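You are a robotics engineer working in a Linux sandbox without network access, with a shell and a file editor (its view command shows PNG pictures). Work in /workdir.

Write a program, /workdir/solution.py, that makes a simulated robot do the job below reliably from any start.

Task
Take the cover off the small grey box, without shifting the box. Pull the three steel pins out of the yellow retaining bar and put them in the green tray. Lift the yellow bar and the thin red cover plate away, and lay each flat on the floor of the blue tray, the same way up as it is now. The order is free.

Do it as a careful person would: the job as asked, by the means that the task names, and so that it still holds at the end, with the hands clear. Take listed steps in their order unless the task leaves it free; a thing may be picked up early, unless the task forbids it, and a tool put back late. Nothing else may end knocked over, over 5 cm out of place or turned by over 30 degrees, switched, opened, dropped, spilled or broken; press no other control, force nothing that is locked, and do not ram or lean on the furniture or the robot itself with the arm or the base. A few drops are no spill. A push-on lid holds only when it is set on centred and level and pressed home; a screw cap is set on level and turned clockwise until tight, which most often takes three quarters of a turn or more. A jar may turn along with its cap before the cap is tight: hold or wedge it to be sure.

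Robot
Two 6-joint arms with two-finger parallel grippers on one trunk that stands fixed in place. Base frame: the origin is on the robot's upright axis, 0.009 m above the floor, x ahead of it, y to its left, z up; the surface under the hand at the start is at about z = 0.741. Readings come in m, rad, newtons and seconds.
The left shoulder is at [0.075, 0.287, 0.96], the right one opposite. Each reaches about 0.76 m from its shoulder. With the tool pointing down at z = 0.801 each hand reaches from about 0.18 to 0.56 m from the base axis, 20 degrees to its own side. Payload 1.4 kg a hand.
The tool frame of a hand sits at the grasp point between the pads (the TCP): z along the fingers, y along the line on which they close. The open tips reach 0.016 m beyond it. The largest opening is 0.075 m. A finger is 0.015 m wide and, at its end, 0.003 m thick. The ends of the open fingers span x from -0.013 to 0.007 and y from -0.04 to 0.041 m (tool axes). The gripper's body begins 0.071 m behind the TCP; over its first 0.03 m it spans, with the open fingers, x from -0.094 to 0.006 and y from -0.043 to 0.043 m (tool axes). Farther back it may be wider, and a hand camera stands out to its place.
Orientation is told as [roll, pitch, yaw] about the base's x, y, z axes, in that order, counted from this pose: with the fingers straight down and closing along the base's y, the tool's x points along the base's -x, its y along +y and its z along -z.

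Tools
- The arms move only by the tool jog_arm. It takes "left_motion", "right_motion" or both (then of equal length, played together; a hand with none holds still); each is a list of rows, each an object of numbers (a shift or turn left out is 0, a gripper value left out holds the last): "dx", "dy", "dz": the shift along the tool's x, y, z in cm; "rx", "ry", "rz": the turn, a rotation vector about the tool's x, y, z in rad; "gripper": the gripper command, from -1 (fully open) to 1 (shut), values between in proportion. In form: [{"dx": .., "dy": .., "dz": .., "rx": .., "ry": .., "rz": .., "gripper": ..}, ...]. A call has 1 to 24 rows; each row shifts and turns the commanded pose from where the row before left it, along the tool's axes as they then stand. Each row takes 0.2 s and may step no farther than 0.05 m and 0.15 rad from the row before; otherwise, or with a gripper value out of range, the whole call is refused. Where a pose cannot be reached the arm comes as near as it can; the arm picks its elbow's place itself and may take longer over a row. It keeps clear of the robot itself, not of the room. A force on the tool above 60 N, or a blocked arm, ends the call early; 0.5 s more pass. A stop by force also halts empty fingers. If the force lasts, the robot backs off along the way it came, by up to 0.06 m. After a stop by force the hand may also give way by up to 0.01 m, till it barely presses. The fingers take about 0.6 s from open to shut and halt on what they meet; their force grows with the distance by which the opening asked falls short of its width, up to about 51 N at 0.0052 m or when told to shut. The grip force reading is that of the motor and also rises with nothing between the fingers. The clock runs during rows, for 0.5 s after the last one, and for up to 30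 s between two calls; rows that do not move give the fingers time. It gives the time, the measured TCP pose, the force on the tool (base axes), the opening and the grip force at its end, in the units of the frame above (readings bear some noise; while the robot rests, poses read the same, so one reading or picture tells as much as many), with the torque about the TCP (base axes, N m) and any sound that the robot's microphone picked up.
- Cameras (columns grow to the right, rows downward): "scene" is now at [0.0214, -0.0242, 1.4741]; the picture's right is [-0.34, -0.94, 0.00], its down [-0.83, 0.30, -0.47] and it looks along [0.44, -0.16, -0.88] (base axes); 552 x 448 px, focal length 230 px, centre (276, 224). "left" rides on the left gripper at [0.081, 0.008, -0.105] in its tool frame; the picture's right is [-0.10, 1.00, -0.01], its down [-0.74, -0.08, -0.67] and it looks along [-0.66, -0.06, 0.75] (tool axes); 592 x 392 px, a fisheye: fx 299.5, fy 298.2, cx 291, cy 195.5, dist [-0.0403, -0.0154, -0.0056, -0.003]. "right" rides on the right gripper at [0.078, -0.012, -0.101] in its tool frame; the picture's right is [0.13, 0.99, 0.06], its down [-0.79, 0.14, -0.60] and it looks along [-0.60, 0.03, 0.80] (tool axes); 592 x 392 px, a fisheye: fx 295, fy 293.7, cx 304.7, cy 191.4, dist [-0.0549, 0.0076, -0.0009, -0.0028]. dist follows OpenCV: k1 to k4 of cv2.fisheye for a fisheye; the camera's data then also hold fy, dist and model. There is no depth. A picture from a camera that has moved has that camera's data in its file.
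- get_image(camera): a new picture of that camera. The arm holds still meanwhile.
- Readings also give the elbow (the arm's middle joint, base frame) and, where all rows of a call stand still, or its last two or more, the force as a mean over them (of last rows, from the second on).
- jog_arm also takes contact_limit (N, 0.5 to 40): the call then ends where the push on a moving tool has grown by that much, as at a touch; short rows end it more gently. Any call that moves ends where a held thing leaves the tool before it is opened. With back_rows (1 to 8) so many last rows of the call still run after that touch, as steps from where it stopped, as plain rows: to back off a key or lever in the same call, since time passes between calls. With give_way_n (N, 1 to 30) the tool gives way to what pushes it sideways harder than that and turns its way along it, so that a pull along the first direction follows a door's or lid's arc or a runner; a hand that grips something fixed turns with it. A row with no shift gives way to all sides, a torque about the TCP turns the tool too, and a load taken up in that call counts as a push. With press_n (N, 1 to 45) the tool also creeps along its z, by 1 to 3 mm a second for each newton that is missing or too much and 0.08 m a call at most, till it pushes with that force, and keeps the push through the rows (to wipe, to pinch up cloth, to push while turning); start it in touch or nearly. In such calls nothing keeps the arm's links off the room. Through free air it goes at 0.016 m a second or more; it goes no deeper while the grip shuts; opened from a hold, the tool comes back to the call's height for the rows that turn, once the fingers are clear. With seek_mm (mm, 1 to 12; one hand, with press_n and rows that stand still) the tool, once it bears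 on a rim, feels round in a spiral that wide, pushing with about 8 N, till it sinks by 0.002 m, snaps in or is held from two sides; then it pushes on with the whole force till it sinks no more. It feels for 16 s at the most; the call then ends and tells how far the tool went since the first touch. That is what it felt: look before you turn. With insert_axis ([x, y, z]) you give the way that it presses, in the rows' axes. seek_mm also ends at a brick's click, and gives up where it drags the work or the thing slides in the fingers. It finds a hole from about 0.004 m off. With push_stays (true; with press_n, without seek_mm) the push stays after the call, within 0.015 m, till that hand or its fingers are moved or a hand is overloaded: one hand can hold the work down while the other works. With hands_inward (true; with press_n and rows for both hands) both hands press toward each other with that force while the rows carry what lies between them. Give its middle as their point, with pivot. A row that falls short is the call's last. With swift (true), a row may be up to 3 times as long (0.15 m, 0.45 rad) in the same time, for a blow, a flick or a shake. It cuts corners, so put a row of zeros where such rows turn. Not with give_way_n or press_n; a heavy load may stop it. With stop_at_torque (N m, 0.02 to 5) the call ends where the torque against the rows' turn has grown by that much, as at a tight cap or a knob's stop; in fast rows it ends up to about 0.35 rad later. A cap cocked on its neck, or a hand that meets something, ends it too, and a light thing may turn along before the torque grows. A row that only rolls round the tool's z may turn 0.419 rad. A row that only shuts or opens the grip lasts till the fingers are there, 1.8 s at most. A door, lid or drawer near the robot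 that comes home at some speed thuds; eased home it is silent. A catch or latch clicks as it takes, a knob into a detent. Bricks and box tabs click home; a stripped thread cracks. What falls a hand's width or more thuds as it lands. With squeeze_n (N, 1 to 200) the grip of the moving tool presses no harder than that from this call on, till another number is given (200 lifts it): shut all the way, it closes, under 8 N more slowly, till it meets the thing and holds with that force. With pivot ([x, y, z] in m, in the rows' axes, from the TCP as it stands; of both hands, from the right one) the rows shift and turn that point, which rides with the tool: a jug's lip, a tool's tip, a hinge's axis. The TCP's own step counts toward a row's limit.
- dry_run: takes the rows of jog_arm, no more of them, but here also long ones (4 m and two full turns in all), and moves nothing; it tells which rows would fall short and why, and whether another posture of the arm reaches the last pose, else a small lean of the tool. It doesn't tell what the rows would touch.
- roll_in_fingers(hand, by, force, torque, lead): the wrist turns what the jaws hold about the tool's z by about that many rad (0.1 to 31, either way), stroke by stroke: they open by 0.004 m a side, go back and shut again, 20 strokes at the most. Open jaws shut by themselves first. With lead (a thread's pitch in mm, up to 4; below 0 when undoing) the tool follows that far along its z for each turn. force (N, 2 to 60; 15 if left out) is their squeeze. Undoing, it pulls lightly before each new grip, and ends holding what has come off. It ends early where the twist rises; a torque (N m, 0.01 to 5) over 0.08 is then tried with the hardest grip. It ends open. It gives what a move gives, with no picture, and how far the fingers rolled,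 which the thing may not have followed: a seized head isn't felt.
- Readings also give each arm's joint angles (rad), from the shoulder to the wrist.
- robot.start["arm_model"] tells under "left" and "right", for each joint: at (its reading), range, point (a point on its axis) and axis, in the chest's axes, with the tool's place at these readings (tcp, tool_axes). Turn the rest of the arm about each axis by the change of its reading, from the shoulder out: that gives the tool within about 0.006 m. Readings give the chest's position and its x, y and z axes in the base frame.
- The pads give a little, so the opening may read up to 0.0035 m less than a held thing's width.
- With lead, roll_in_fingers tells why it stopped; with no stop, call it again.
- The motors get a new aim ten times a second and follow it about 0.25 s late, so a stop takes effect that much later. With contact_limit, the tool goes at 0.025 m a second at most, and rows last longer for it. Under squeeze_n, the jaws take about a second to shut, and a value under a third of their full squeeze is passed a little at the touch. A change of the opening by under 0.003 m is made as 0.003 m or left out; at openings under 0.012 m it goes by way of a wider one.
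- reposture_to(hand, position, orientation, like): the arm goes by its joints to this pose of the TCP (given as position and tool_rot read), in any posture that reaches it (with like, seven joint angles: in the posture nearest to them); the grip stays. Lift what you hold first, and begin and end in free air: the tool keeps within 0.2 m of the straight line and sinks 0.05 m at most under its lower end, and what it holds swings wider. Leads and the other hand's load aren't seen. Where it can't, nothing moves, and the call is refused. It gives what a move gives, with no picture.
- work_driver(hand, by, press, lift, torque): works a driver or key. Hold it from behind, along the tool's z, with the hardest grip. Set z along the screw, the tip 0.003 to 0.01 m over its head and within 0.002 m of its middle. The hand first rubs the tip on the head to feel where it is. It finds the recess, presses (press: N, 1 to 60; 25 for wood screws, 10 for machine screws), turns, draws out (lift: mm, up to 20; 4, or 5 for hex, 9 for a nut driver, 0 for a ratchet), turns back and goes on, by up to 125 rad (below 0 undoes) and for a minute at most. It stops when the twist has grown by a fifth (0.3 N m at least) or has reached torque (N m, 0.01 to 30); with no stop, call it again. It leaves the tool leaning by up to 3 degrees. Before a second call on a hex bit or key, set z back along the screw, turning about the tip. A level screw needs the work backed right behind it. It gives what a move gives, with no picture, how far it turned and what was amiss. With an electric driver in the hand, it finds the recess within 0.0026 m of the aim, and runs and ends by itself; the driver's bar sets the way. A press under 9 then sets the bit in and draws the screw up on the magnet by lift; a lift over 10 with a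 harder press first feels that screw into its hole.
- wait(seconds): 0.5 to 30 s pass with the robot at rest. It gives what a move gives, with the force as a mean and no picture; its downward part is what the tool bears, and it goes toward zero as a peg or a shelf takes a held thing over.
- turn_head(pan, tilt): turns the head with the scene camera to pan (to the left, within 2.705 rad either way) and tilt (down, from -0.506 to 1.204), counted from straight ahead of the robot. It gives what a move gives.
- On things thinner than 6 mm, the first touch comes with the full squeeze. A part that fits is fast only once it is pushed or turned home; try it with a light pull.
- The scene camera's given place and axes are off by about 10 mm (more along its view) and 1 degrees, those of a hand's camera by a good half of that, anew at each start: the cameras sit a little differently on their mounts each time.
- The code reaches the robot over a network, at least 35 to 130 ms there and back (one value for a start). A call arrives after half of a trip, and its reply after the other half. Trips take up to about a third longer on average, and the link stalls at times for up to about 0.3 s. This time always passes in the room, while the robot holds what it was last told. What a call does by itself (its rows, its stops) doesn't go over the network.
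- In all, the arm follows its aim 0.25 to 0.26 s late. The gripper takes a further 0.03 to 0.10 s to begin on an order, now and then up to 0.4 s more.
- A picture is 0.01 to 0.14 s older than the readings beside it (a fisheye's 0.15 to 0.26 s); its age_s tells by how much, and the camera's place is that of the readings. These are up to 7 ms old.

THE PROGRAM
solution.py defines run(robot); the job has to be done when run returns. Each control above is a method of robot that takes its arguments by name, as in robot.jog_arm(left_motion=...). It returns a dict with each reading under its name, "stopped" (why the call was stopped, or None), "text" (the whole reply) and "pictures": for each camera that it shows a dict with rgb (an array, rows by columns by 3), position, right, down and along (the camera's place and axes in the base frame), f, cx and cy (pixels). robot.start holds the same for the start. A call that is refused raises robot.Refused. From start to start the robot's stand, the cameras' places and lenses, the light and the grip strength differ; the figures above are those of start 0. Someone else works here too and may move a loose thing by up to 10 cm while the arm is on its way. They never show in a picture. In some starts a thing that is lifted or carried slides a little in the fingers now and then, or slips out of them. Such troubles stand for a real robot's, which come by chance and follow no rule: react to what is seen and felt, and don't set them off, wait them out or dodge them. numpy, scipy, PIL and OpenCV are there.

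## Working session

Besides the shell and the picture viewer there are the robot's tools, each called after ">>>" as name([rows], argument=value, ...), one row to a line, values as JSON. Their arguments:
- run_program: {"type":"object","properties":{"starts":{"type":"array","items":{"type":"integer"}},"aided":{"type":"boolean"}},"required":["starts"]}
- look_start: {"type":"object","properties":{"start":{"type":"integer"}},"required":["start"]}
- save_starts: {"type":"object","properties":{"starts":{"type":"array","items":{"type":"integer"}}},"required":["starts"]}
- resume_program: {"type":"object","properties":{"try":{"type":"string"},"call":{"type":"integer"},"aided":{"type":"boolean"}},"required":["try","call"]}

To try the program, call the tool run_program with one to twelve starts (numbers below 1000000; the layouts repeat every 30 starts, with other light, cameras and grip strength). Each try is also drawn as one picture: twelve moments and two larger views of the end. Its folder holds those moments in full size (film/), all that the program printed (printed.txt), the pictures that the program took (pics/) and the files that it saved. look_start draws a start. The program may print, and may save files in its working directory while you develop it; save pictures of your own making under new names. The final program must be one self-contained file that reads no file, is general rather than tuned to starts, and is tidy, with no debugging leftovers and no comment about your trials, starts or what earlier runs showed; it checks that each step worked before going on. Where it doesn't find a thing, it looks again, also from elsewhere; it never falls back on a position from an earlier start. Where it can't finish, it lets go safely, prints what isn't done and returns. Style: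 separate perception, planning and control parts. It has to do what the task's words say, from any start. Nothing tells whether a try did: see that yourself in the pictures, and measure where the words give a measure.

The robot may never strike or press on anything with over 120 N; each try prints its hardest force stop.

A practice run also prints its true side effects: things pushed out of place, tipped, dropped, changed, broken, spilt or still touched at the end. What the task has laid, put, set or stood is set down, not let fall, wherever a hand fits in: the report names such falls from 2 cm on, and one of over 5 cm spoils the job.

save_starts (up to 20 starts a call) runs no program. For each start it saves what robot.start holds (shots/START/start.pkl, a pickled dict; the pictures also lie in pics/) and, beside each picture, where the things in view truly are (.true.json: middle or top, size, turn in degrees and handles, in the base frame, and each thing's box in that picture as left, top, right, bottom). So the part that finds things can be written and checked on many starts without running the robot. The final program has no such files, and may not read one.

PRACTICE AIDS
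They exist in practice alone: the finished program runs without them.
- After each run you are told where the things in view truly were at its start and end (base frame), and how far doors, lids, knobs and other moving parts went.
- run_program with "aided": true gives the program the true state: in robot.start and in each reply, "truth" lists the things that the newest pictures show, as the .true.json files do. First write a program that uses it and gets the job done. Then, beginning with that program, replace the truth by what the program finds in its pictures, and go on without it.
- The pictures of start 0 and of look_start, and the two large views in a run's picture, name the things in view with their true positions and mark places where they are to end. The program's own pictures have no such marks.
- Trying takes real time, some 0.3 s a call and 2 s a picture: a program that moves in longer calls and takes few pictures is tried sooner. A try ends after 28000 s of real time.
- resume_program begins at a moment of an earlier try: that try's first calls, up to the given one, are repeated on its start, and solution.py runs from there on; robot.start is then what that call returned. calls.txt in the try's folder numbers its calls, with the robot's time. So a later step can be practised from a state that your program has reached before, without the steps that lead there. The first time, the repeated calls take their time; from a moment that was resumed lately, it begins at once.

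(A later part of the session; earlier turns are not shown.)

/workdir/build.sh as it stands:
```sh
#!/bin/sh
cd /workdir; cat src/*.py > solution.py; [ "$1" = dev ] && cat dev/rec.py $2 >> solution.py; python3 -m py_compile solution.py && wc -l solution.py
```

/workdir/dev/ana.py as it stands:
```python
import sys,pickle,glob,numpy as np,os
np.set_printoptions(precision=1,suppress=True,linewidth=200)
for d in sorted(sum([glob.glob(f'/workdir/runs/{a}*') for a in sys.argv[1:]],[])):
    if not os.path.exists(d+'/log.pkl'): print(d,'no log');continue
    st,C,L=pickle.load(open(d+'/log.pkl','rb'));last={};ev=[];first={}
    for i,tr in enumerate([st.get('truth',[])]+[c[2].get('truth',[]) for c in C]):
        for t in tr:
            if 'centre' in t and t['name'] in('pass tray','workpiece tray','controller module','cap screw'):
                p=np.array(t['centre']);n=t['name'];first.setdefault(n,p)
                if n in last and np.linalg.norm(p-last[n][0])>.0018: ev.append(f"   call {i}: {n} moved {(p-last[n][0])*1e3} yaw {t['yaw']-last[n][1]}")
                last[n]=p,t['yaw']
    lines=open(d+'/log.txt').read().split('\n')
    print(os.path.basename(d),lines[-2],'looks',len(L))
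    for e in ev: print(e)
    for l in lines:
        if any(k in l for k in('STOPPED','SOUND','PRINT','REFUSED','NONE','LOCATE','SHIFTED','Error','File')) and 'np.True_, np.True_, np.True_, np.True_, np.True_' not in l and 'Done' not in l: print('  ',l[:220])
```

```bash
cd /workdir && cat src/0_geometry.py | head -30; cat src/1_shapes.py; cat dev/rec.py; python3 dev/ana.py 026 2>&1 | tail -30
```

```text
"""Take the pins, the retaining bar and the cover plate off the grey box.

Perception fits the outlines of the known parts to every picture; one Kalman
filter holds the parts' poses together with the errors of the arms and cameras.
Planning picks grasps, set-down spots and paths that are within reach and clear
of everything.  Control steers the soft joints there.  The job repeats "look,
move the next part, check" until every part is seen where it belongs.

Poses are 4x4 matrices in metres, in the base frame lowered to the table top.
"""
from collections import Counter, namedtuple
from contextlib import suppress

import cv2
import numpy as np
from scipy.spatial.transform import Rotation

# --------------------------------------------------------------------------
# Geometry
# --------------------------------------------------------------------------

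MM = 0.001
DEG = np.pi / 180
X, Y, Z = np.eye(3)
TABLE_GUESS = 0.75 * Z  # the cameras find how far the robot stands off this
TOOL_DOWN = np.diag([-1.0, 1.0, -1.0])


def norm(v):
    return np.linalg.norm(v, axis=-1)
# --------------------------------------------------------------------------
# Shapes
# --------------------------------------------------------------------------

Outline = namedtuple("Outline", "points normals tangents edges")


def joined(pieces):
    """One outline from straight or curved pieces of (points, normals, tangents)."""
    columns = zip(*((*np.broadcast_arrays(*piece), np.full(len(piece[0]), i)) for i, piece in enumerate(pieces)))
    return Outline(*map(np.concatenate, columns))


def spread(half, step):
    count = int(np.clip(2 * half / step, 1, 60))
    return ((np.arange(count) + 0.5) / count * 2 - 1)[:, None] * half


class Block:
    """A box with rounded edges, its long side along x."""

    def __init__(self, size, bevel):
        self.half, self.bevel = np.array(size) * MM / 2, bevel * MM
        self.boxes = [(np.zeros(3), self.half)]

    def outline(self, eye, step):
        core, pieces = self.half - self.bevel, []
        for along, a, b in ((X, Y, Z), (Y, Z, X), (Z, X, Y)):
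            for first, second in ((a, b), (a, -b), (-a, b), (-a, -b)):
                middle = (first + second) * core
                normal = unit(np.cross(along, eye - middle))
                normal *= np.sign(normal @ (first + second))
                if normal @ first >= 0 and normal @ second >= 0:
                    pieces.append((middle + self.bevel * normal + spread(core @ along, step) * along, normal, along))
        return joined(pieces)

    def straights(self, eyes):
        return zip((X, Y, Z), self.half)

    def farthest(self, directions):
        return np.sign(directions) * self.half

    def sketch(self, eyes):
        """A few points of the outline and their outward normals, for many eyes at once."""
        points, normals = [], []
        for along, half in self.straights(eyes):
            for normal in unit(np.cross(along, [eyes, -eyes])):
                for shift in spread(half, self.half.max() / 3):
                    points.append(self.farthest(normal) + shift * along)
                    normals.append(normal)
        return np.stack(points, 1), np.stack(normals, 1)

    def rim(self):
        """Points along all edges."""
        points = grid(*(np.linspace(-h, h, int(h / (9 * MM)) + 2) for h in self.half))
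        return points[np.isclose(np.abs(points), self.half).sum(1) > 1]


class Tray(Block):
    WALL, FLOOR, LABEL = 5 * MM, 4 * MM, 42 * MM

    def __init__(self, size):
        super().__init__(size, 1)
        self.inside = self.half[:2] - self.WALL
        self.boxes = []
        for side, thickness in ((X, self.WALL), (-X, self.WALL), (Y, self.WALL), (-Y, self.WALL), (-Z, self.FLOOR)):
            self.boxes.append((side * (self.half - thickness / 2), np.where(side, thickness / 2, self.half)))

    def outline(self, eye, step):
        """The outline without the middles of the lower edges, which a label may cover."""
        whole = super().outline(eye, step)
        low = whole.points[:, 2] < self.bevel - self.half[2]
        keep = ~low | (np.abs(dot(whole.points, whole.tangents)) > self.LABEL)
        return Outline(*(column[keep] for column in whole))


class Rod(Block):
    """A chamfered cylinder along z."""

    def outline(self, eye, step):
        radius, length = self.half[0], self.half[2] - self.bevel
        facing, width = np.arctan2(eye[1], eye[0]), np.arccos(min(1, radius / norm(eye[:2])))
        pieces = []
        for sign in (-1, 1):
            normal = turn(Z, facing + sign * width) @ X
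            pieces.append((radius * normal + spread(length, step) * Z, normal, Z))
            in_view = sign * eye[2] > length
            span = np.pi - width if in_view else width
            out = turn(Z, facing + np.pi * in_view + spread(span, step / radius)[:, 0]) @ X
            points, tangents = radius * out + sign * length * Z, np.cross(Z, out)
            normals = unit(np.cross(tangents, eye - points))
            pieces.append((points, normals * np.sign(dot(normals, out + sign * Z))[:, None], tangents))
        return joined(pieces)

    def straights(self, eyes):
        return zip((unit(np.cross(Z, eyes)), Z), self.half[1:])

    def farthest(self, directions):
        return (unit(directions * (X + Y)) + np.sign(directions) * Z) * self.half


class Jaws:
    """Both fingers at some opening, in the tool frame."""

    WIDEST = 75 * MM
    # One finger's rim as the hand camera sees it, with y counted from the pad.
    RIM = MM * np.array([
        [-38.7, 1.76, -25.25], [-27.39, 1.01, -12.53], [-15.98, 0.25, 0.27], [-3.35, 0.35, 14.86],
        [7.11, 0.3, 14.62], [8.59, 1.73, 13.54], [8.12, 2.95, 13.32], [8.27, 7.36, -11.94],
        [8.54, 7.8, -14.35], [8.59, 15.18, -32.06], [8.64, 20.61, -45.08]])
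    ROOT = MM * np.array([[9, 25, -55], [9, 26, -75], [-30, 26, -100], [-70, 3, -100], [-70, 3, -60]])
    PAD = MM * np.array([(x, 0, 16 - up) for up in range(25) for x in range(-25, 8) if x > -2.6 - 0.88 * up])

    def __init__(self, opening):
        finger = np.vstack([self.RIM, self.ROOT]) + opening / 2 * Y
        self.fingers = [finger, finger * [1, -1, 1]]

    def outline(self, eye, step):
        pieces = []
        for finger, sign in zip(self.fingers, (1, -1)):
            for a, b in zip(finger, finger[1:len(self.RIM)]):
                normal = sign * unit(np.cross(eye - a, b - a))
                points = (a + b) / 2 + spread(norm(b - a) / 2, min(step, norm(b - a) / 3.5)) * unit(b - a)
                pieces.append((points, normal, unit(b - a)))
        return joined(pieces)


BOX = Block((100, 45, 60), 3)
PLATE = Block((60, 40, 4), 0.5)
BAR = Block((137, 25, 16), 1)
PIN = Rod((10, 10, 36), 0.5)
GREEN_TRAY = Tray((150, 100, 25))
BLUE_TRAY = Tray((160, 150, 14))
PIN_SEATS = MM * np.array([[-56, 0, 14], [56, 0, 14], [0, 0, 14]])  # in the bar's frame
BAR_SEAM = -3 * MM  # the height of a dark line round the bar




# ---- development recorder ----
import pickle as _pk, time as _tm, traceback as _tb, io as _io
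_real_run = run
def yaw_of(pose): return np.arctan2(pose[..., 1, 0], pose[..., 0, 0])
_NAMES = {"green tray": "pass tray", "blue tray": "workpiece tray", "grey box": "controller module", "red plate": "blank plate", "yellow bar": "dowel pin holder"}
def _dump(o):
    class P(_pk.Pickler):
        def persistent_id(s, x):
            if isinstance(x, type) and globals().get(x.__name__) is x and x.__module__ == World.__module__: return x.__name__
            if isinstance(x, Block):
                for k, v in globals().items():
                    if v is x: return k
        def reducer_override(s, x):
            if not isinstance(x, (type, tuple)) and type(x).__module__ == World.__module__ and globals().get(type(x).__name__) is type(x):
                import copyreg
                return copyreg._reconstructor, (type(x), object, None), x.__dict__
            return NotImplemented
    b = _io.BytesIO(); P(b).dump(o); return b.getvalue()
def run(robot):
    np.set_printoptions(precision=1, suppress=True, linewidth=200)
    CALLS, LOOKS, OUT, ALL = [], [], [], {}
    S = dict(truth=robot.start.get('truth', []), t=0, npic=0)
    def log(*a): OUT.append(f"[{len(CALLS)} t{S['t']:.0f}] " + ' '.join(map(str, a)))
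    import builtins
    def pr(*a): log('PRINT', *a); builtins.print(*a)
    globals()['print'] = pr
    class R:
        start = robot.start; Refused = robot.Refused
        def __getattr__(s, n):
            def f(**k):
                try: d = getattr(robot, n)(**k)
                except robot.Refused as e: log('REFUSED', n, e); raise
                CALLS.append((n, k, {a: b for a, b in d.items() if a != 'pictures'}))
                ALL.update({t['name']: t for t in d.get('truth', []) if 'centre' in t})
                S['t'] = d.get('time', S['t'])
                if n == 'get_image': S['truth'] = d.get('truth', []); S['npic'] += 1
                if d.get('stopped'): log('STOPPED', d['stopped'])
                for a in d:
                    if 'sound' in a or 'heard' in a: log('SOUND', d[a])
                if 'squeeze_n' in k: log('shut', [(d[x + '_opening'], d[x + '_gripper_force']) for x in ('left', 'right') if x + '_motion' in k])
                return d
            return f
    vo, tr = World.view_of, World.track
    def view_of(w, cam, pic):
        LOOKS.append(dict(call=len(CALLS), cam=cam, n=S['npic'], pic={k: v for k, v in pic.items() if k != 'rgb'}, world=_dump(w), truth=S['truth']))
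        return vo(w, cam, pic)
    def track(w, view, *a, **k):
        tr(w, view, *a, **k); o = []; m = [t for t in w.things if w.is_missing(t)]
        LOOKS[-1]['after'] = _dump(w)
        for t in w.things:
            s = w.support.get(t); x = t.name.split()[0][:3] + (t.name[-1] if t.shape is PIN else '') + (f":{s.share:.2f}/{s.count}" if s else ':-')
            o.append(x)
        log('look', len(LOOKS) - 1, [f.name for f in _tb.extract_stack()[-4:-1]], 'MISSING' if m else '', *[t.name for t in m], '|', *o)
        return m
    World.view_of, World.track = view_of, track
    for name in ('plan_pick', 'plan_place'):
        def wrap(fn, name=name):
            def g(w, h, part, *a):
                t0 = _tm.process_time(); p = fn(w, h, part, *a)
                if p is None: log(name, part.name, h.side, 'NONE'); return p
                hp = part.pose @ p.grip; pl = w.tray_for(part).pose @ p.spot @ p.tilt @ p.grip
                log(name, part.name, h.side, f'cost {p.cost:.2f} w {p.width*1e3:.0f}/{p.opening*1e3:.0f} lean {180-tilt_of(hp)/DEG:.0f}/{180-tilt_of(pl)/DEG:.0f} head {yaw_of(-hp)/DEG:.0f}/{yaw_of(-pl)/DEG:.0f} grip', origin(p.grip) * 1e3, 'spot', origin(p.spot) * 1e3, f'yaw {yaw_of(p.spot)/DEG:.0f} tilt {tilt_of(p.tilt)/DEG:.0f} q3 {h.joints_for(hp)[2]:.2f}/{h.joints_for(pl)[2]:.2f} cpu {_tm.process_time()-t0:.1f}')
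                return p
            return g
        globals()[name] = wrap(globals()[name])
    lo, fa = Search.locate, World.fit_all
    def locate(s, near):
        t0 = _tm.process_time(); p, sg, c = lo(s, near)
        log('LOCATE', s.part.name, origin(p) * 1e3, f'yaw {yaw_of(p)/DEG:.0f} tilt {tilt_of(p)/DEG:.0f} sure {c:.1f} cpu {_tm.process_time()-t0:.1f}', [(t['centre'], t['yaw'], t['tilt']) for t in ALL.values() if t['name'] == _NAMES.get(s.part.name)])
        return p, sg, c
    def fit_all(w, view, prior, loosened=None):
        n = fa(w, view, prior, loosened)
        if not loosened: S['n0'] = n
        elif n > S['n0'] + 25: log('SHIFTED', [t.name for t in w.things if t.slot == loosened[0]] or 'hand', round(S['n0']), round(n))
        return n
    Search.locate, World.fit_all = locate, fit_all
    cr, at = Arm.creep, Arm.is_at
    def err(a, goal):
        e = -difference(goal, a.hand.pose); y = unit(axes_of(goal)[:, 1] * (X + Y)); A = np.array([np.cross(y, Z), y, Z])
        return np.r_[A @ e[:3] * 1e3, A @ e[3:] / DEG]
    def creep(a, goal, tol):
        b = err(a, goal); cr(a, goal, tol); log('CREEP', round(tol[2] * 1e3, 1), b, err(a, goal))
    def is_at(a, goal, tol): S['goal'] = goal; return at(a, goal, tol)
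    sh = Arm.shut
    def shut(a, f):
        b = err(a, S['goal'])
        try: sh(a, f)
        finally: log('SHUT', f, b, err(a, S['goal']), a.hand.opening)
    Arm.creep, Arm.is_at, Arm.shut = creep, is_at, shut
    try: _real_run(R())
    except Exception: pr(_tb.format_exc())
    log('cpu', _tm.process_time())
    open('log.txt', 'w').write('\n'.join(OUT) + '\n')
    st = dict(robot.start, pictures={c: {k: v for k, v in p.items() if k != 'rgb'} for c, p in robot.start['pictures'].items()})
    _pk.dump((st, CALLS, LOOKS), open('log.pkl', 'wb'))
   [266 t461] SHIFTED hand 254 360
   [279 t478] SHIFTED hand 368 419
   [288 t494] LOCATE yellow bar [ 645.2 -177.6   12.3] yaw -136 tilt 0 sure 2.3 cpu 1.8 [([0.646, -0.181, 0.758], -136.0, 0)]
   [299 t514] LOCATE yellow bar [ 646.  -177.6   12.3] yaw -136 tilt 0 sure 2.7 cpu 1.7 [([0.646, -0.181, 0.758], -136.0, 0)]
026_start149 [280 t428] cpu 28.109181541 looks 68
   call 246: controller module moved [ 1. -2.  0.] yaw -1.0
   [67 t106] PRINT Trouble: the fingers did not get round the pin 2
   [182 t279] STOPPED stopped in row 4 (right hand): the held thing left the tool; the commanded pose is now the measured one
   [183 t280] PRINT Trouble: stopped in row 4 (right hand): the held thing left the tool; the commanded pose is now the measured one
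   [199 t304] LOCATE red plate [513.7 -12.2  62.2] yaw 43 tilt 0 sure 3.0 cpu 2.3 [([0.514, -0.008, 0.81], -136.0, 0)]
   [208 t322] LOCATE red plate [513.5 -12.7  62.2] yaw 43 tilt 0 sure 3.3 cpu 2.2 [([0.514, -0.008, 0.81], -136.0, 0)]
   [280 t428] PRINT Not checked: the plate slipped out on the way, and its two faces look alike.
026_start150 [186 t291] cpu 17.560609117 looks 49
026_start151 [250 t412] cpu 37.931545091 looks 67
   call 127: controller module moved [0. 2. 0.] yaw -1.0
   [127 t202] STOPPED stopped in row 12 (right hand): the held thing left the tool; the commanded pose is now the measured one
   [128 t203] PRINT Trouble: stopped in row 12 (right hand): the held thing left the tool; the commanded pose is now the measured one
   [142 t226] LOCATE yellow bar [ 490.7 -119.4   43. ] yaw 84 tilt 31 sure 2.9 cpu 1.7 [([0.492, -0.122, 0.784], -97.0, 32)]
   [151 t246] LOCATE yellow bar [ 490.8 -119.7   42.7] yaw -97 tilt 31 sure 3.0 cpu 1.7 [([0.492, -0.122, 0.784], -97.0, 32)]
   [198 t324] LOCATE yellow bar [677.9 -50.2  12.4] yaw -143 tilt 0 sure 4.0 cpu 1.8 [([0.678, -0.051, 0.753], 37.0, 0)]
   [208 t341] LOCATE yellow bar [677.1 -49.7  12.4] yaw -143 tilt 0 sure 4.1 cpu 1.7 [([0.678, -0.051, 0.753], 37.0, 0)]
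026_start152 [199 t302] cpu 17.376517745 looks 51
026_start153 [251 t393] cpu 26.612182703 looks 64
   [177 t275] STOPPED stopped in row 9 (right hand): the held thing left the tool; the commanded pose is now the measured one
   [178 t276] PRINT Trouble: stopped in row 9 (right hand): the held thing left the tool; the commanded pose is now the measured one
   [193 t301] LOCATE red plate [ 565.9 -238.7   18.3] yaw -140 tilt 7 sure 3.8 cpu 2.3 [([0.566, -0.238, 0.764], -140.0, 5)]
   [203 t321] LOCATE red plate [ 566.  -238.8   18.2] yaw -140 tilt 7 sure 3.8 cpu 2.2 [([0.566, -0.238, 0.764], -140.0, 5)]
   [251 t393] PRINT Not checked: the plate slipped out on the way, and its two faces look alike.
026_start154 [195 t306] cpu 18.539259178 looks 51
026_start155 [189 t298] cpu 17.340892851 looks 52
```

```bash
cd /workdir && grep -v CREEP runs/026_start148/log.txt | cut -c1-230 | sed -n 28,140p
```

```text
[92 t145] look 21 ['step', 'place', 'look']  | gre:0.79/160 blu:- gre:0.57/111 red:0.93/43 yel:0.73/106 pin1:0.66/118 pin2:0.98/44 pin3:0.83/48
[95 t148] look 22 ['step', 'place', 'look']  | gre:0.99/161 blu:- gre:0.67/111 red:0.91/44 yel:0.81/102 pin1:0.55/124 pin2:0.98/44 pin3:0.81/48
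[100 t155] look 23 ['step', 'place', 'look']  | gre:0.74/171 blu:0.83/18 gre:0.65/111 red:0.95/39 yel:0.92/106 pin1:0.89/104 pin2:0.81/81 pin3:0.83/48
[100 t155] plan_pick pin 3 right cost 1.61 w 10/30 lean 15/15 head 43/43 grip [-2.2  0.  18.3] spot [ 8.  16.   9.5] yaw 0 tilt 0 q3 1.04/1.16 cpu 0.2
[105 t167] look 24 ['pick', 'approach', 'look'] MISSING pin 2 | gre:1.00/127 blu:0.82/109 gre:0.76/146 red:0.99/68 yel:0.83/142 pin1:0.85/54 pin2:0.27/52 pin3:0.72/53
[110 t174] look 25 ['pick', 'approach', 'look'] MISSING pin 2 | gre:0.99/136 blu:0.98/119 gre:0.87/143 red:0.95/62 yel:0.81/149 pin1:0.93/58 pin2:0.35/54 pin3:0.47/58
[113 t178] look 26 ['pick', 'approach', 'look']  | gre:0.99/136 blu:0.99/124 gre:0.88/137 red:0.95/58 yel:0.86/147 pin1:0.83/58 pin2:0.41/54 pin3:0.48/58
[114 t180] shut [(0.0086, 36.3)]
[114 t180] SHUT 20 [ 0.1 -1.3  0.2 -0.  -0.1  0.1] [ 0.7 -1.1  0.2 -0.1 -0.3  0. ] 0.0086
[115 t180] look 27 ['take', 'pick', 'look'] MISSING pin 2 | gre:0.99/137 blu:0.98/120 gre:0.89/157 red:0.97/72 yel:0.91/97 pin1:0.88/58 pin2:0.37/54 pin3:0.57/7
[118 t185] look 28 ['take', 'pick', 'look'] MISSING pin 2 | gre:1.00/127 blu:0.81/115 gre:0.93/149 red:0.99/70 yel:0.91/107 pin1:0.91/54 pin2:0.37/51 pin3:0.54/37
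[118 t185] plan_place pin 3 right cost 0.94 w 10/10 lean 15/15 head 43/43 grip [-1.8 -1.3 18.2] spot [ 8.  24.   9.5] yaw 0 tilt 0 q3 0.95/1.14 cpu 0.1
[121 t191] look 29 ['step', 'place', 'look']  | gre:0.81/175 blu:0.82/11 gre:0.91/90 red:0.89/35 yel:0.97/112 pin1:0.90/83 pin2:0.87/69 pin3:0.86/37
[126 t198] look 30 ['step', 'place', 'look']  | gre:0.92/169 blu:- gre:0.42/86 red:0.92/39 yel:0.74/87 pin1:0.76/99 pin2:0.91/77 pin3:0.97/39
[130 t203] look 31 ['step', 'place', 'look']  | gre:0.92/169 blu:- gre:0.49/84 red:0.92/37 yel:0.73/81 pin1:0.69/101 pin2:0.88/78 pin3:0.97/38
[136 t211] look 32 ['step', 'place', 'look']  | gre:0.92/181 blu:0.33/3 gre:0.79/82 red:0.94/36 yel:0.97/102 pin1:0.89/87 pin2:0.86/66 pin3:0.86/78
[136 t211] plan_pick yellow bar right cost 4.07 w 25/45 lean 20/20 head 43/-2 grip [-2.5  0.  13.4] spot [-6.  0.  5.] yaw -45 tilt 0 q3 1.28/0.93 cpu 1.4
[140 t221] look 33 ['pick', 'approach', 'look'] MISSING pin 2 | gre:0.98/129 blu:0.98/113 gre:0.90/159 red:0.97/73 yel:0.82/158 pin1:0.74/58 pin2:0.33/52 pin3:0.41/46
[143 t225] look 34 ['pick', 'approach', 'look'] MISSING pin 3 | gre:0.98/137 blu:0.97/120 gre:0.80/153 red:0.96/71 yel:0.73/164 pin1:0.79/63 pin2:0.46/57 pin3:0.33/46
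[146 t229] look 35 ['pick', 'approach', 'look'] MISSING pin 3 | gre:0.96/137 blu:0.98/125 gre:0.79/153 red:0.68/62 yel:0.79/164 pin1:0.75/63 pin2:0.47/57 pin3:0.35/46
[147 t232] shut [(0.0248, 21.5)]
[147 t232] SHUT 25 [ 0.8  0.2  1.3 -0.2 -0.2 -0. ] [ 0.6  0.4  1.2 -0.3 -0.2  0. ] 0.0248
[148 t232] look 36 ['take', 'pick', 'look']  | gre:0.97/137 blu:0.98/125 gre:0.91/139 red:0.61/44 yel:0.85/93 pin1:0.76/63 pin2:0.42/57 pin3:0.43/46
[151 t235] look 37 ['take', 'pick', 'look'] MISSING pin 2 | gre:0.98/133 blu:0.98/133 gre:0.94/120 red:0.60/43 yel:0.84/94 pin1:0.75/61 pin2:0.38/55 pin3:0.40/45
[151 t235] plan_place yellow bar right cost 3.28 w 25/25 lean 19/20 head 43/3 grip [-1.4 -0.  14.8] spot [0. 0. 5.] yaw -40 tilt 0 q3 1.24/0.83 cpu 0.9
[152 t240] STOPPED stopped in row 10 (right hand): the held thing left the tool; the commanded pose is now the measured one
[153 t241] PRINT Trouble: stopped in row 10 (right hand): the held thing left the tool; the commanded pose is now the measured one
[160 t252] look 38 ['search', 'look_at', 'look'] MISSING red plate | gre:1.00/64 blu:0.80/122 gre:0.42/48 red:0.34/32 pin1:0.83/42 pin2:0.53/40 pin3:0.59/34
[163 t258] look 39 ['search', 'look_at', 'look'] MISSING pin 2 | gre:1.00/76 blu:0.98/85 gre:0.49/103 red:1.00/72 pin1:0.71/48 pin2:0.39/28 pin3:0.45/38
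[166 t263] look 40 ['search', 'look_at', 'look']  | gre:1.00/158 blu:1.00/58 gre:0.56/96 red:0.78/36 pin1:0.75/55 pin2:0.59/49 pin3:0.48/52
[166 t263] LOCATE yellow bar [ 415.  -142.9   12.5] yaw 44 tilt 90 sure 2.1 cpu 1.8 [([0.418, -0.148, 0.759], -135.0, 90)]
[169 t272] SHIFTED hand 193 224
[169 t272] look 41 ['search', 'look_at', 'look']  | gre:0.95/59 blu:0.69/132 gre:0.63/57 red:0.43/47 pin1:1.00/5 pin2:0.41/34 pin3:0.67/3
[172 t278] look 42 ['search', 'look_at', 'look']  | gre:1.00/96 blu:0.95/82 gre:0.84/61 red:1.00/30 pin1:0.70/43 pin2:0.53/40 pin3:0.50/30
[175 t284] look 43 ['search', 'look_at', 'look']  | gre:1.00/51 blu:0.99/89 gre:0.55/104 red:0.69/74 pin1:0.63/52 pin2:0.57/46 pin3:0.60/15
[175 t284] LOCATE yellow bar [ 415.5 -142.    12.5] yaw -136 tilt 90 sure 2.0 cpu 1.8 [([0.418, -0.148, 0.759], -135.0, 90)]
[175 t284] plan_pick yellow bar right cost 84.22 w 16/36 lean 10/51 head 44/51 grip [  1.1 -18.7   0. ] spot [  0. -48.   5.] yaw 180 tilt 40 q3 1.86/1.11 cpu 1.3
[179 t296] look 44 ['pick', 'approach', 'look']  | gre:0.96/52 blu:0.95/96 gre:0.81/43 red:- yel:1.00/158 pin1:0.84/44 pin2:0.11/9 pin3:0.55/20
[182 t300] look 45 ['pick', 'approach', 'look']  | gre:1.00/54 blu:0.94/85 gre:0.85/34 red:- yel:1.00/162 pin1:0.67/46 pin2:- pin3:0.53/17
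[183 t303] shut [(0.0158, 21.9)]
[183 t303] SHUT 25 [-0.1 -0.4  0.9 -0.2  0.3 -0.1] [ 0.1 -0.1  0.9 -0.2  0.3 -0. ] 0.0158
[184 t303] look 46 ['take', 'pick', 'look']  | gre:1.00/54 blu:0.88/95 gre:0.86/29 red:- yel:0.99/91 pin1:0.72/46 pin2:0.20/10 pin3:0.47/17
[187 t306] look 47 ['take', 'pick', 'look']  | gre:1.00/53 blu:0.85/94 gre:1.00/27 red:- yel:1.00/91 pin1:0.76/46 pin2:0.46/13 pin3:0.44/18
[187 t306] plan_place yellow bar right cost 83.77 w 16/16 lean 9/51 head 44/51 grip [  1.3 -20.   -0. ] spot [  0. -48.   5.] yaw 180 tilt 40 q3 1.84/1.10 cpu 0.9
[191 t315] look 48 ['step', 'place', 'look']  | gre:- blu:0.85/78 gre:- red:- yel:0.86/92 pin1:- pin2:- pin3:-
[196 t322] look 49 ['step', 'place', 'look']  | gre:- blu:0.91/67 gre:- red:- yel:0.86/90 pin1:- pin2:- pin3:-
[199 t325] look 50 ['step', 'place', 'look']  | gre:- blu:0.89/65 gre:- red:- yel:0.85/91 pin1:- pin2:- pin3:-
[205 t334] look 51 ['step', 'place', 'look']  | gre:- blu:0.80/144 gre:0.00/4 red:- pin1:- pin2:- pin3:-
[208 t340] look 52 ['search', 'look_at', 'look']  | gre:0.98/60 blu:0.85/202 gre:0.62/97 red:0.75/68 pin1:0.83/36 pin2:0.41/34 pin3:0.59/34
[211 t344] look 53 ['search', 'look_at', 'look']  | gre:0.41/32 blu:0.75/174 gre:0.40/119 red:0.50/84 pin1:- pin2:0.67/6 pin3:-
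[214 t350] look 54 ['search', 'look_at', 'look']  | gre:- blu:0.64/173 gre:0.69/120 red:0.92/114 pin1:- pin2:- pin3:-
[214 t350] LOCATE yellow bar [ 644.7 -177.8   12.3] yaw 44 tilt 0 sure 2.3 cpu 1.8 [([0.646, -0.181, 0.758], -136.0, 0)]
[218 t359] look 55 ['search', 'look_at', 'look']  | gre:0.96/26 blu:0.58/196 gre:0.73/95 red:0.92/64 pin1:- pin2:0.70/23 pin3:0.67/15
[221 t365] look 56 ['search', 'look_at', 'look']  | gre:- blu:0.90/191 gre:0.55/49 red:0.64/14 pin1:- pin2:- pin3:-
[224 t370] look 57 ['search', 'look_at', 'look']  | gre:- blu:0.64/168 gre:- red:- pin1:- pin2:- pin3:-
[224 t370] LOCATE yellow bar [ 647.  -179.1   10.1] yaw -137 tilt 8 sure 2.4 cpu 1.8 [([0.646, -0.181, 0.758], -136.0, 0)]
[224 t370] plan_pick yellow bar right NONE
[224 t370] plan_pick yellow bar left NONE
[224 t370] PRINT Trouble: no hand can get the yellow bar to its tray
[230 t386] look 58 ['search', 'look_at', 'look'] MISSING pin 2 | gre:0.98/61 blu:0.91/197 gre:0.66/97 red:0.75/68 pin1:0.89/36 pin2:0.26/34 pin3:0.65/34
[233 t391] SHIFTED hand 257 301
[233 t391] look 59 ['search', 'look_at', 'look']  | gre:0.88/32 blu:0.84/203 gre:0.52/118 red:0.50/84 pin1:- pin2:0.00/4 pin3:-
[236 t396] look 60 ['search', 'look_at', 'look']  | gre:- blu:0.62/173 gre:0.69/116 red:1.00/116 pin1:- pin2:- pin3:-
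[236 t396] LOCATE yellow bar [ 645.  -177.8   12.3] yaw 44 tilt 0 sure 2.1 cpu 1.8 [([0.646, -0.181, 0.758], -136.0, 0)]
[239 t404] look 61 ['search', 'look_at', 'look']  | gre:0.92/26 blu:0.60/196 gre:0.76/95 red:0.97/66 pin1:- pin2:0.61/23 pin3:0.75/8
[242 t409] look 62 ['search', 'look_at', 'look']  | gre:- blu:0.87/187 gre:0.58/48 red:0.57/14 pin1:- pin2:- pin3:-
[245 t414] look 63 ['search', 'look_at', 'look']  | gre:- blu:0.64/168 gre:- red:- pin1:- pin2:- pin3:-
[245 t414] LOCATE yellow bar [ 647.6 -179.    10.3] yaw -137 tilt 8 sure 2.4 cpu 1.8 [([0.646, -0.181, 0.758], -136.0, 0)]
[245 t414] plan_pick yellow bar right NONE
[245 t414] plan_pick yellow bar left NONE
[245 t414] PRINT Trouble: no hand can get the yellow bar to its tray
[248 t424] plan_pick red plate right cost 1.35 w 40/60 lean 20/20 head 43/44 grip [-1.2  0.  16.7] spot [-12.   6.  -1.] yaw 0 tilt 0 q3 1.23/0.92 cpu 0.6
[252 t433] look 64 ['pick', 'approach', 'look']  | gre:0.96/128 blu:0.60/121 gre:0.82/186 red:0.67/114 pin1:0.77/60 pin2:0.40/55 pin3:0.77/48
[257 t440] look 65 ['pick', 'approach', 'look'] MISSING pin 2 | gre:0.98/138 blu:0.65/132 gre:0.81/196 red:0.76/118 pin1:0.80/64 pin2:0.34/58 pin3:0.55/47
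[258 t444] shut [(0.0391, 12.2)]
[258 t444] SHUT 15 [-0.   0.2  0.3  0.1  0.4 -0.1] [ 0.2 -0.2 -0.6 -0.1  0.3 -0.2] 0.0391
[259 t444] look 66 ['take', 'pick', 'look'] MISSING pin 2 | gre:0.94/137 blu:0.65/132 gre:0.77/144 red:0.70/71 pin1:0.81/64 pin2:0.31/58 pin3:0.65/48
[262 t449] look 67 ['take', 'pick', 'look'] MISSING pin 2 | gre:0.99/139 blu:0.62/122 gre:0.82/105 red:0.99/71 pin1:0.78/63 pin2:0.33/57 pin3:0.62/48
[262 t449] plan_place red plate right cost 0.56 w 40/40 lean 20/20 head 43/44 grip [-2.1 -0.  16.7] spot [-12.   0.  -1.] yaw 0 tilt 0 q3 1.22/0.93 cpu 0.1
[266 t461] SHIFTED hand 254 360
[266 t461] look 68 ['step', 'place', 'look']  | gre:0.65/20 blu:0.88/177 gre:0.51/152 red:0.99/71 pin1:1.00/4 pin2:0.94/17 pin3:0.85/27
[271 t468] look 69 ['step', 'place', 'look']  | gre:- blu:0.93/174 gre:0.86/143 red:0.99/70 pin1:- pin2:0.57/7 pin3:0.50/2
[274 t471] look 70 ['step', 'place', 'look']  | gre:- blu:0.81/171 gre:0.85/140 red:0.99/70 pin1:- pin2:- pin3:-
[279 t478] SHIFTED hand 368 419
[279 t478] look 71 ['step', 'place', 'look']  | gre:1.00/18 blu:0.90/173 gre:0.73/146 red:1.00/108 pin1:1.00/2 pin2:0.93/15 pin3:0.83/18
[282 t483] look 72 ['search', 'look_at', 'look']  | gre:1.00/58 blu:0.82/199 gre:0.82/118 red:1.00/76 pin1:0.89/36 pin2:0.56/34 pin3:0.74/34
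[285 t488] look 73 ['search', 'look_at', 'look']  | gre:0.94/32 blu:0.66/203 gre:0.61/144 red:1.00/74 pin1:- pin2:0.25/4 pin3:-
[288 t494] look 74 ['search', 'look_at', 'look']  | gre:- blu:0.62/174 gre:0.87/118 red:1.00/74 pin1:- pin2:- pin3:-
[288 t494] LOCATE yellow bar [ 645.2 -177.6   12.3] yaw -136 tilt 0 sure 2.3 cpu 1.8 [([0.646, -0.181, 0.758], -136.0, 0)]
[292 t503] look 75 ['search', 'look_at', 'look']  | gre:1.00/28 blu:0.72/196 gre:0.85/116 red:1.00/82 pin1:- pin2:0.69/26 pin3:0.71/14
[295 t508] look 76 ['search', 'look_at', 'look']  | gre:- blu:0.90/189 gre:0.61/49 red:1.00/90 pin1:- pin2:- pin3:-
[299 t514] look 77 ['search', 'look_at', 'look']  | gre:- blu:0.64/168 gre:- red:1.00/93 pin1:- pin2:- pin3:-
[299 t514] LOCATE yellow bar [ 646.  -177.6   12.3] yaw -136 tilt 0 sure 2.7 cpu 1.7 [([0.646, -0.181, 0.758], -136.0, 0)]
[301 t524] PRINT Done: the pins are in the green tray, and the bar and the plate lie flat in the blue tray.
[301 t524] cpu 70.172444091
```

```bash
cd /workdir && python3 dev/ana.py 026 2>&1 | grep -A14 start148 | cut -c1-200; cat dev/show.py; cat dev/moved.py; cat dev/boxshift.py
```

```text
026_start148 [301 t524] cpu 70.172444091 looks 78
   call 152: controller module moved [2. 2. 0.] yaw 0.0
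   [152 t240] STOPPED stopped in row 10 (right hand): the held thing left the tool; the commanded pose is now the measured one
   [153 t241] PRINT Trouble: stopped in row 10 (right hand): the held thing left the tool; the commanded pose is now the measured one
   [166 t263] LOCATE yellow bar [ 415.  -142.9   12.5] yaw 44 tilt 90 sure 2.1 cpu 1.8 [([0.418, -0.148, 0.759], -135.0, 90)]
   [169 t272] SHIFTED hand 193 224
   [175 t284] LOCATE yellow bar [ 415.5 -142.    12.5] yaw -136 tilt 90 sure 2.0 cpu 1.8 [([0.418, -0.148, 0.759], -135.0, 90)]
   [214 t350] LOCATE yellow bar [ 644.7 -177.8   12.3] yaw 44 tilt 0 sure 2.3 cpu 1.8 [([0.646, -0.181, 0.758], -136.0, 0)]
   [224 t370] LOCATE yellow bar [ 647.  -179.1   10.1] yaw -137 tilt 8 sure 2.4 cpu 1.8 [([0.646, -0.181, 0.758], -136.0, 0)]
   [224 t370] plan_pick yellow bar right NONE
   [224 t370] plan_pick yellow bar left NONE
   [224 t370] PRINT Trouble: no hand can get the yellow bar to its tray
   [233 t391] SHIFTED hand 257 301
   [236 t396] LOCATE yellow bar [ 645.  -177.8   12.3] yaw 44 tilt 0 sure 2.1 cpu 1.8 [([0.646, -0.181, 0.758], -136.0, 0)]
   [245 t414] LOCATE yellow bar [ 647.6 -179.    10.3] yaw -137 tilt 8 sure 2.4 cpu 1.8 [([0.646, -0.181, 0.758], -136.0, 0)]
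import sys; sys.path.insert(0,'/workdir/dev')
from lib import *
# usage: show.py cols scale run:i,j,k ...   (suffix r = raw)
cols,sc=int(sys.argv[1]),float(sys.argv[2]);ims=[]
for a in sys.argv[3:]:
    d,ii=a.split(':');R=Run(d)
    for i in ii.split(','):
        if i.endswith('r'): im=cv2.resize(cv2.imread(R.file(int(i[:-1]))),None,fx=sc,fy=sc,interpolation=2)
        elif i.endswith('b'): im=overlay(0,*R.before(int(i[:-1])),sc)
        else: im=overlay(0,*R.after(int(i)),sc)
        cv2.putText(im,f'{d} {i}',(5,14),0,.45,(255,255,255),1);ims.append(im)
tile(ims,cols,'/workdir/v/a.png')
import sys,pickle,glob,numpy as np
for d in sorted(glob.glob('/workdir/runs/'+sys.argv[1]+'*')):
    if not glob.glob(d+'/log.pkl'): continue
    st,calls,looks=pickle.load(open(d+'/log.pkl','rb'));last={};o=[]
    for i,(n,k,r) in enumerate(calls):
        for t in r.get('truth',[]):
            if t['name'] in('controller module','pass tray','workpiece tray','cap screw') and 'centre' in t:
                c=np.array(t['centre'])
                if t['name'] in last and np.abs(c-last[t['name']]).max()>0.0015: o.append((i,t['name'][:4],((c-last[t['name']])*1e3).round()[:2].tolist()));last[t['name']]=c
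                last.setdefault(t['name'],c)
    if o: print(d[-11:],o)
import sys,pickle,glob,os,numpy as np
A=[];nsh=0;deep=0;retry=0
for d in sorted(glob.glob('/workdir/runs/*')):
    if not os.path.exists(d+'/log.pkl') or os.path.basename(d)<sys.argv[1]: continue
    pr=open(d+'/printed.txt').read()
    if 'DROP pin' in pr or 'MOVE' in pr: continue
    st,C,L=pickle.load(open(d+'/log.pkl','rb'))
    B=[t for c in C for t in c[2].get('truth',[]) if t['name']=='controller module']
    if not B: continue
    s=np.linalg.norm(np.subtract(B[-1]['centre'],B[0]['centre']))*1e3
    dp=sum(1 for n,k,r in C if 'squeeze_n' in k and 0.042<r['right_opening']<0.05)
    A.append((round(s,1),B[-1]['yaw']-B[0]['yaw'],dp,pr.count('hold on the red')+pr.count('round the red')+pr.count('row 3 '),os.path.basename(d),'inj' if 'DROP' in pr else ''))
print(len(A),'deep',sum(a[2] for a in A),'retries',np.bincount([a[3] for a in A]))
for a in sorted(A)[::-1]:
    if a[0]>1.2 or a[2]: print(*a)
```

```bash
cd /workdir && grep -H "SHUT 15" runs/026*/log.txt | cut -c6-200; python3 dev/boxshift.py 023; grep -B12 -A3 "did not get round" runs/026_start149/log.txt | cut -c1-220
```

```text
026_start144/log.txt:[153 t250] SHUT 15 [ 0.2  0.4  0.4 -0.1 -0.1  0.1] [ 0.1  0.8  0.4 -0.2 -0.1  0.1] 0.0393
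026_start145/log.txt:[155 t249] SHUT 15 [-0.5 -0.3  0.2 -0.  -0.   0. ] [-0.4  0.2  0.4 -0.1 -0.1 -0. ] 0.0392
026_start146/log.txt:[197 t320] SHUT 15 [ 0.2  0.1 -0.1 -0.  -0.1  0.1] [ 0.2  0.1  0.1 -0.1 -0.2  0.1] 0.0389
026_start146/log.txt:[240 t401] SHUT 15 [-2.  -0.5  0.1 -0.1 -0.  -0.3] [-2.1 -1.  -0.  -0.1 -0.  -0.2] 0.0389
026_start147/log.txt:[172 t267] SHUT 15 [-1.   0.5  0.2 -0.1 -0.2  0.1] [ 0.1  0.2  0.4 -0.1 -0.4  0. ] 0.0392
026_start148/log.txt:[258 t444] SHUT 15 [-0.   0.2  0.3  0.1  0.4 -0.1] [ 0.2 -0.2 -0.6 -0.1  0.3 -0.2] 0.0391
026_start149/log.txt:[177 t273] SHUT 15 [-0.9  1.4  0.  -0.1 -0.6 -0.1] [-0.9  1.4 -0.3 -0.  -0.5 -0.1] 0.0391
026_start149/log.txt:[246 t375] SHUT 15 [-1.7 -0.3 -0.  -0.2 -0.3 -0. ] [-1.4 -0.2 -0.3 -0.  -0.2  0.1] 0.0393
026_start150/log.txt:[155 t242] SHUT 15 [ 0.4  0.9 -0.7  0.   0.2  0.1] [ 0.5  0.5 -0.5  0.   0.2  0.1] 0.0391
026_start151/log.txt:[220 t363] SHUT 15 [-0.   0.4 -0.4 -0.3 -0.1 -0.2] [ 0.6 -0.4  0.2 -0.3 -0.3 -0.2] 0.0391
026_start152/log.txt:[167 t253] SHUT 15 [-1.9  0.4  0.3 -0.1 -0.  -0.1] [-1.8  0.9  0.2 -0.   0.1  0. ] 0.0391
026_start153/log.txt:[170 t263] SHUT 15 [ 0.6  1.1 -0.2 -0.2 -0.6  0.3] [ 0.3  1.3 -0.4 -0.2 -0.5  0.2] 0.0392
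026_start153/log.txt:[218 t344] SHUT 15 [ 0.3  0.6  0.2 -0.4  0.2 -0.1] [ 0.9  1.5  0.9 -0.2  0.1 -0. ] 0.0592
026_start154/log.txt:[164 t257] SHUT 15 [-0.9 -0.2 -0.5 -0.2 -0.3  0.1] [-1.7 -0.  -0.7 -0.   0.   0.1] 0.039
026_start155/log.txt:[148 t234] SHUT 15 [-0.3  0.  -0.3  0.   0.2  0.3] [ 0.6  0.2  0.7 -0.1  0.1  0.2] 0.039
28 deep 1 retries [26  1  0  0  1]
2.8 0.0 0 0 026_start148 
2.2 0.0 1 4 025_start138 
2.2 -1.0 0 0 026_start151 
2.2 -1.0 0 0 026_start149 
[37 t61] look 11 ['step', 'place', 'look'] MISSING pin 1 | gre:1.00/175 blu:- gre:1.00/26 red:- yel:1.00/14 pin1:0.04/25 pin2:0.95/19 pin3:-
[41 t65] look 12 ['step', 'place', 'look']  | gre:0.99/176 blu:- gre:1.00/24 red:- yel:1.00/15 pin1:0.48/27 pin2:0.89/19 pin3:-
[46 t72] look 13 ['step', 'place', 'look']  | gre:1.00/180 blu:- gre:0.94/31 red:- yel:- pin1:0.52/75 pin2:- pin3:-
[46 t72] plan_pick pin 2 right cost 1.98 w 10/30 lean 35/35 head 29/29 grip [-3.4  0.9 18.1] spot [24.   0.   9.5] yaw 0 tilt 0 q3 0.94/1.37 cpu 0.1
[51 t83] look 14 ['pick', 'approach', 'look']  | gre:1.00/74 blu:1.00/87 gre:1.00/47 red:1.00/33 yel:0.99/77 pin1:- pin2:0.95/55 pin3:0.96/74
[53 t86] CREEP 6.0 [ 1.2  3.1  2.5  0.2 -0.4  0.2] [-0.2  1.7  1.1 -0.   0.   0.3]
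[57 t92] look 15 ['pick', 'approach', 'look']  | gre:1.00/82 blu:1.00/96 gre:0.93/73 red:1.00/58 yel:1.00/91 pin1:- pin2:0.91/58 pin3:0.96/73
[59 t95] CREEP 1.5 [-2.2  1.2 -2.5 -0.2  0.3  0.1] [-1.7  0.3 -3.8 -0.1  0.2  0. ]
[61 t97] CREEP 1.5 [-1.7  0.3 -3.8 -0.1  0.2  0. ] [-2.2  0.  -4.2 -0.2  0.3 -0.1]
[63 t100] CREEP 1.5 [-2.2  0.  -4.2 -0.2  0.3 -0.1] [ 0.7  0.3  2.1 -0.1 -0.2  0. ]
[65 t103] CREEP 1.5 [ 0.7  0.3  2.1 -0.1 -0.2  0. ] [-1.   0.6 -2.4 -0.2  0.1 -0.1]
[67 t106] CREEP 1.5 [-1.   0.6 -2.4 -0.2  0.1 -0.1] [ 1.1  0.5  4.2  0.3 -0.3  0. ]
[67 t106] PRINT Trouble: the fingers did not get round the pin 2
[73 t115] look 16 ['confirm', 'look_at', 'look']  | gre:1.00/86 blu:0.99/86 gre:1.00/61 red:1.00/62 yel:0.73/106 pin1:0.83/46 pin2:0.97/39 pin3:0.92/50
[73 t115] plan_pick pin 2 right cost 1.99 w 10/30 lean 35/35 head 29/29 grip [-3.4  0.9 18.1] spot [24.   0.   9.5] yaw 0 tilt 0 q3 0.93/1.37 cpu 0.1
[77 t123] look 17 ['pick', 'approach', 'look']  | gre:1.00/73 blu:0.99/91 gre:1.00/51 red:1.00/37 yel:1.00/82 pin1:- pin2:0.98/55 pin3:0.99/74
```

```bash
cd /workdir && cp -r src src_bak3 && ./build.sh && grep -n -i -E "truth|open\(|pickle|debug|start [0-9]" solution.py; python3 -m pyflakes solution.py 2>&1 | head; tail -12 solution.py
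```

```text
1767 solution.py
1430:    def open(self, opening):
1484:            self.arm.open(self.hand.opening + MM + RELEASE_PLAY)
1486:        self.arm.open(Jaws.WIDEST)
1633:        arm.open(plan.opening)
python3.13: No module named pyflakes
        if not left:
            print("Done: the pins are in the green tray, and the bar and the plate lie flat in the blue tray.")
        if self.world.plate in self.slipped:
            print("Not checked: the plate slipped out on the way, and its two faces look alike.")


def run(robot):
    job = Job(robot)
    try:
        job.work()
    finally:
        job.finish()
```

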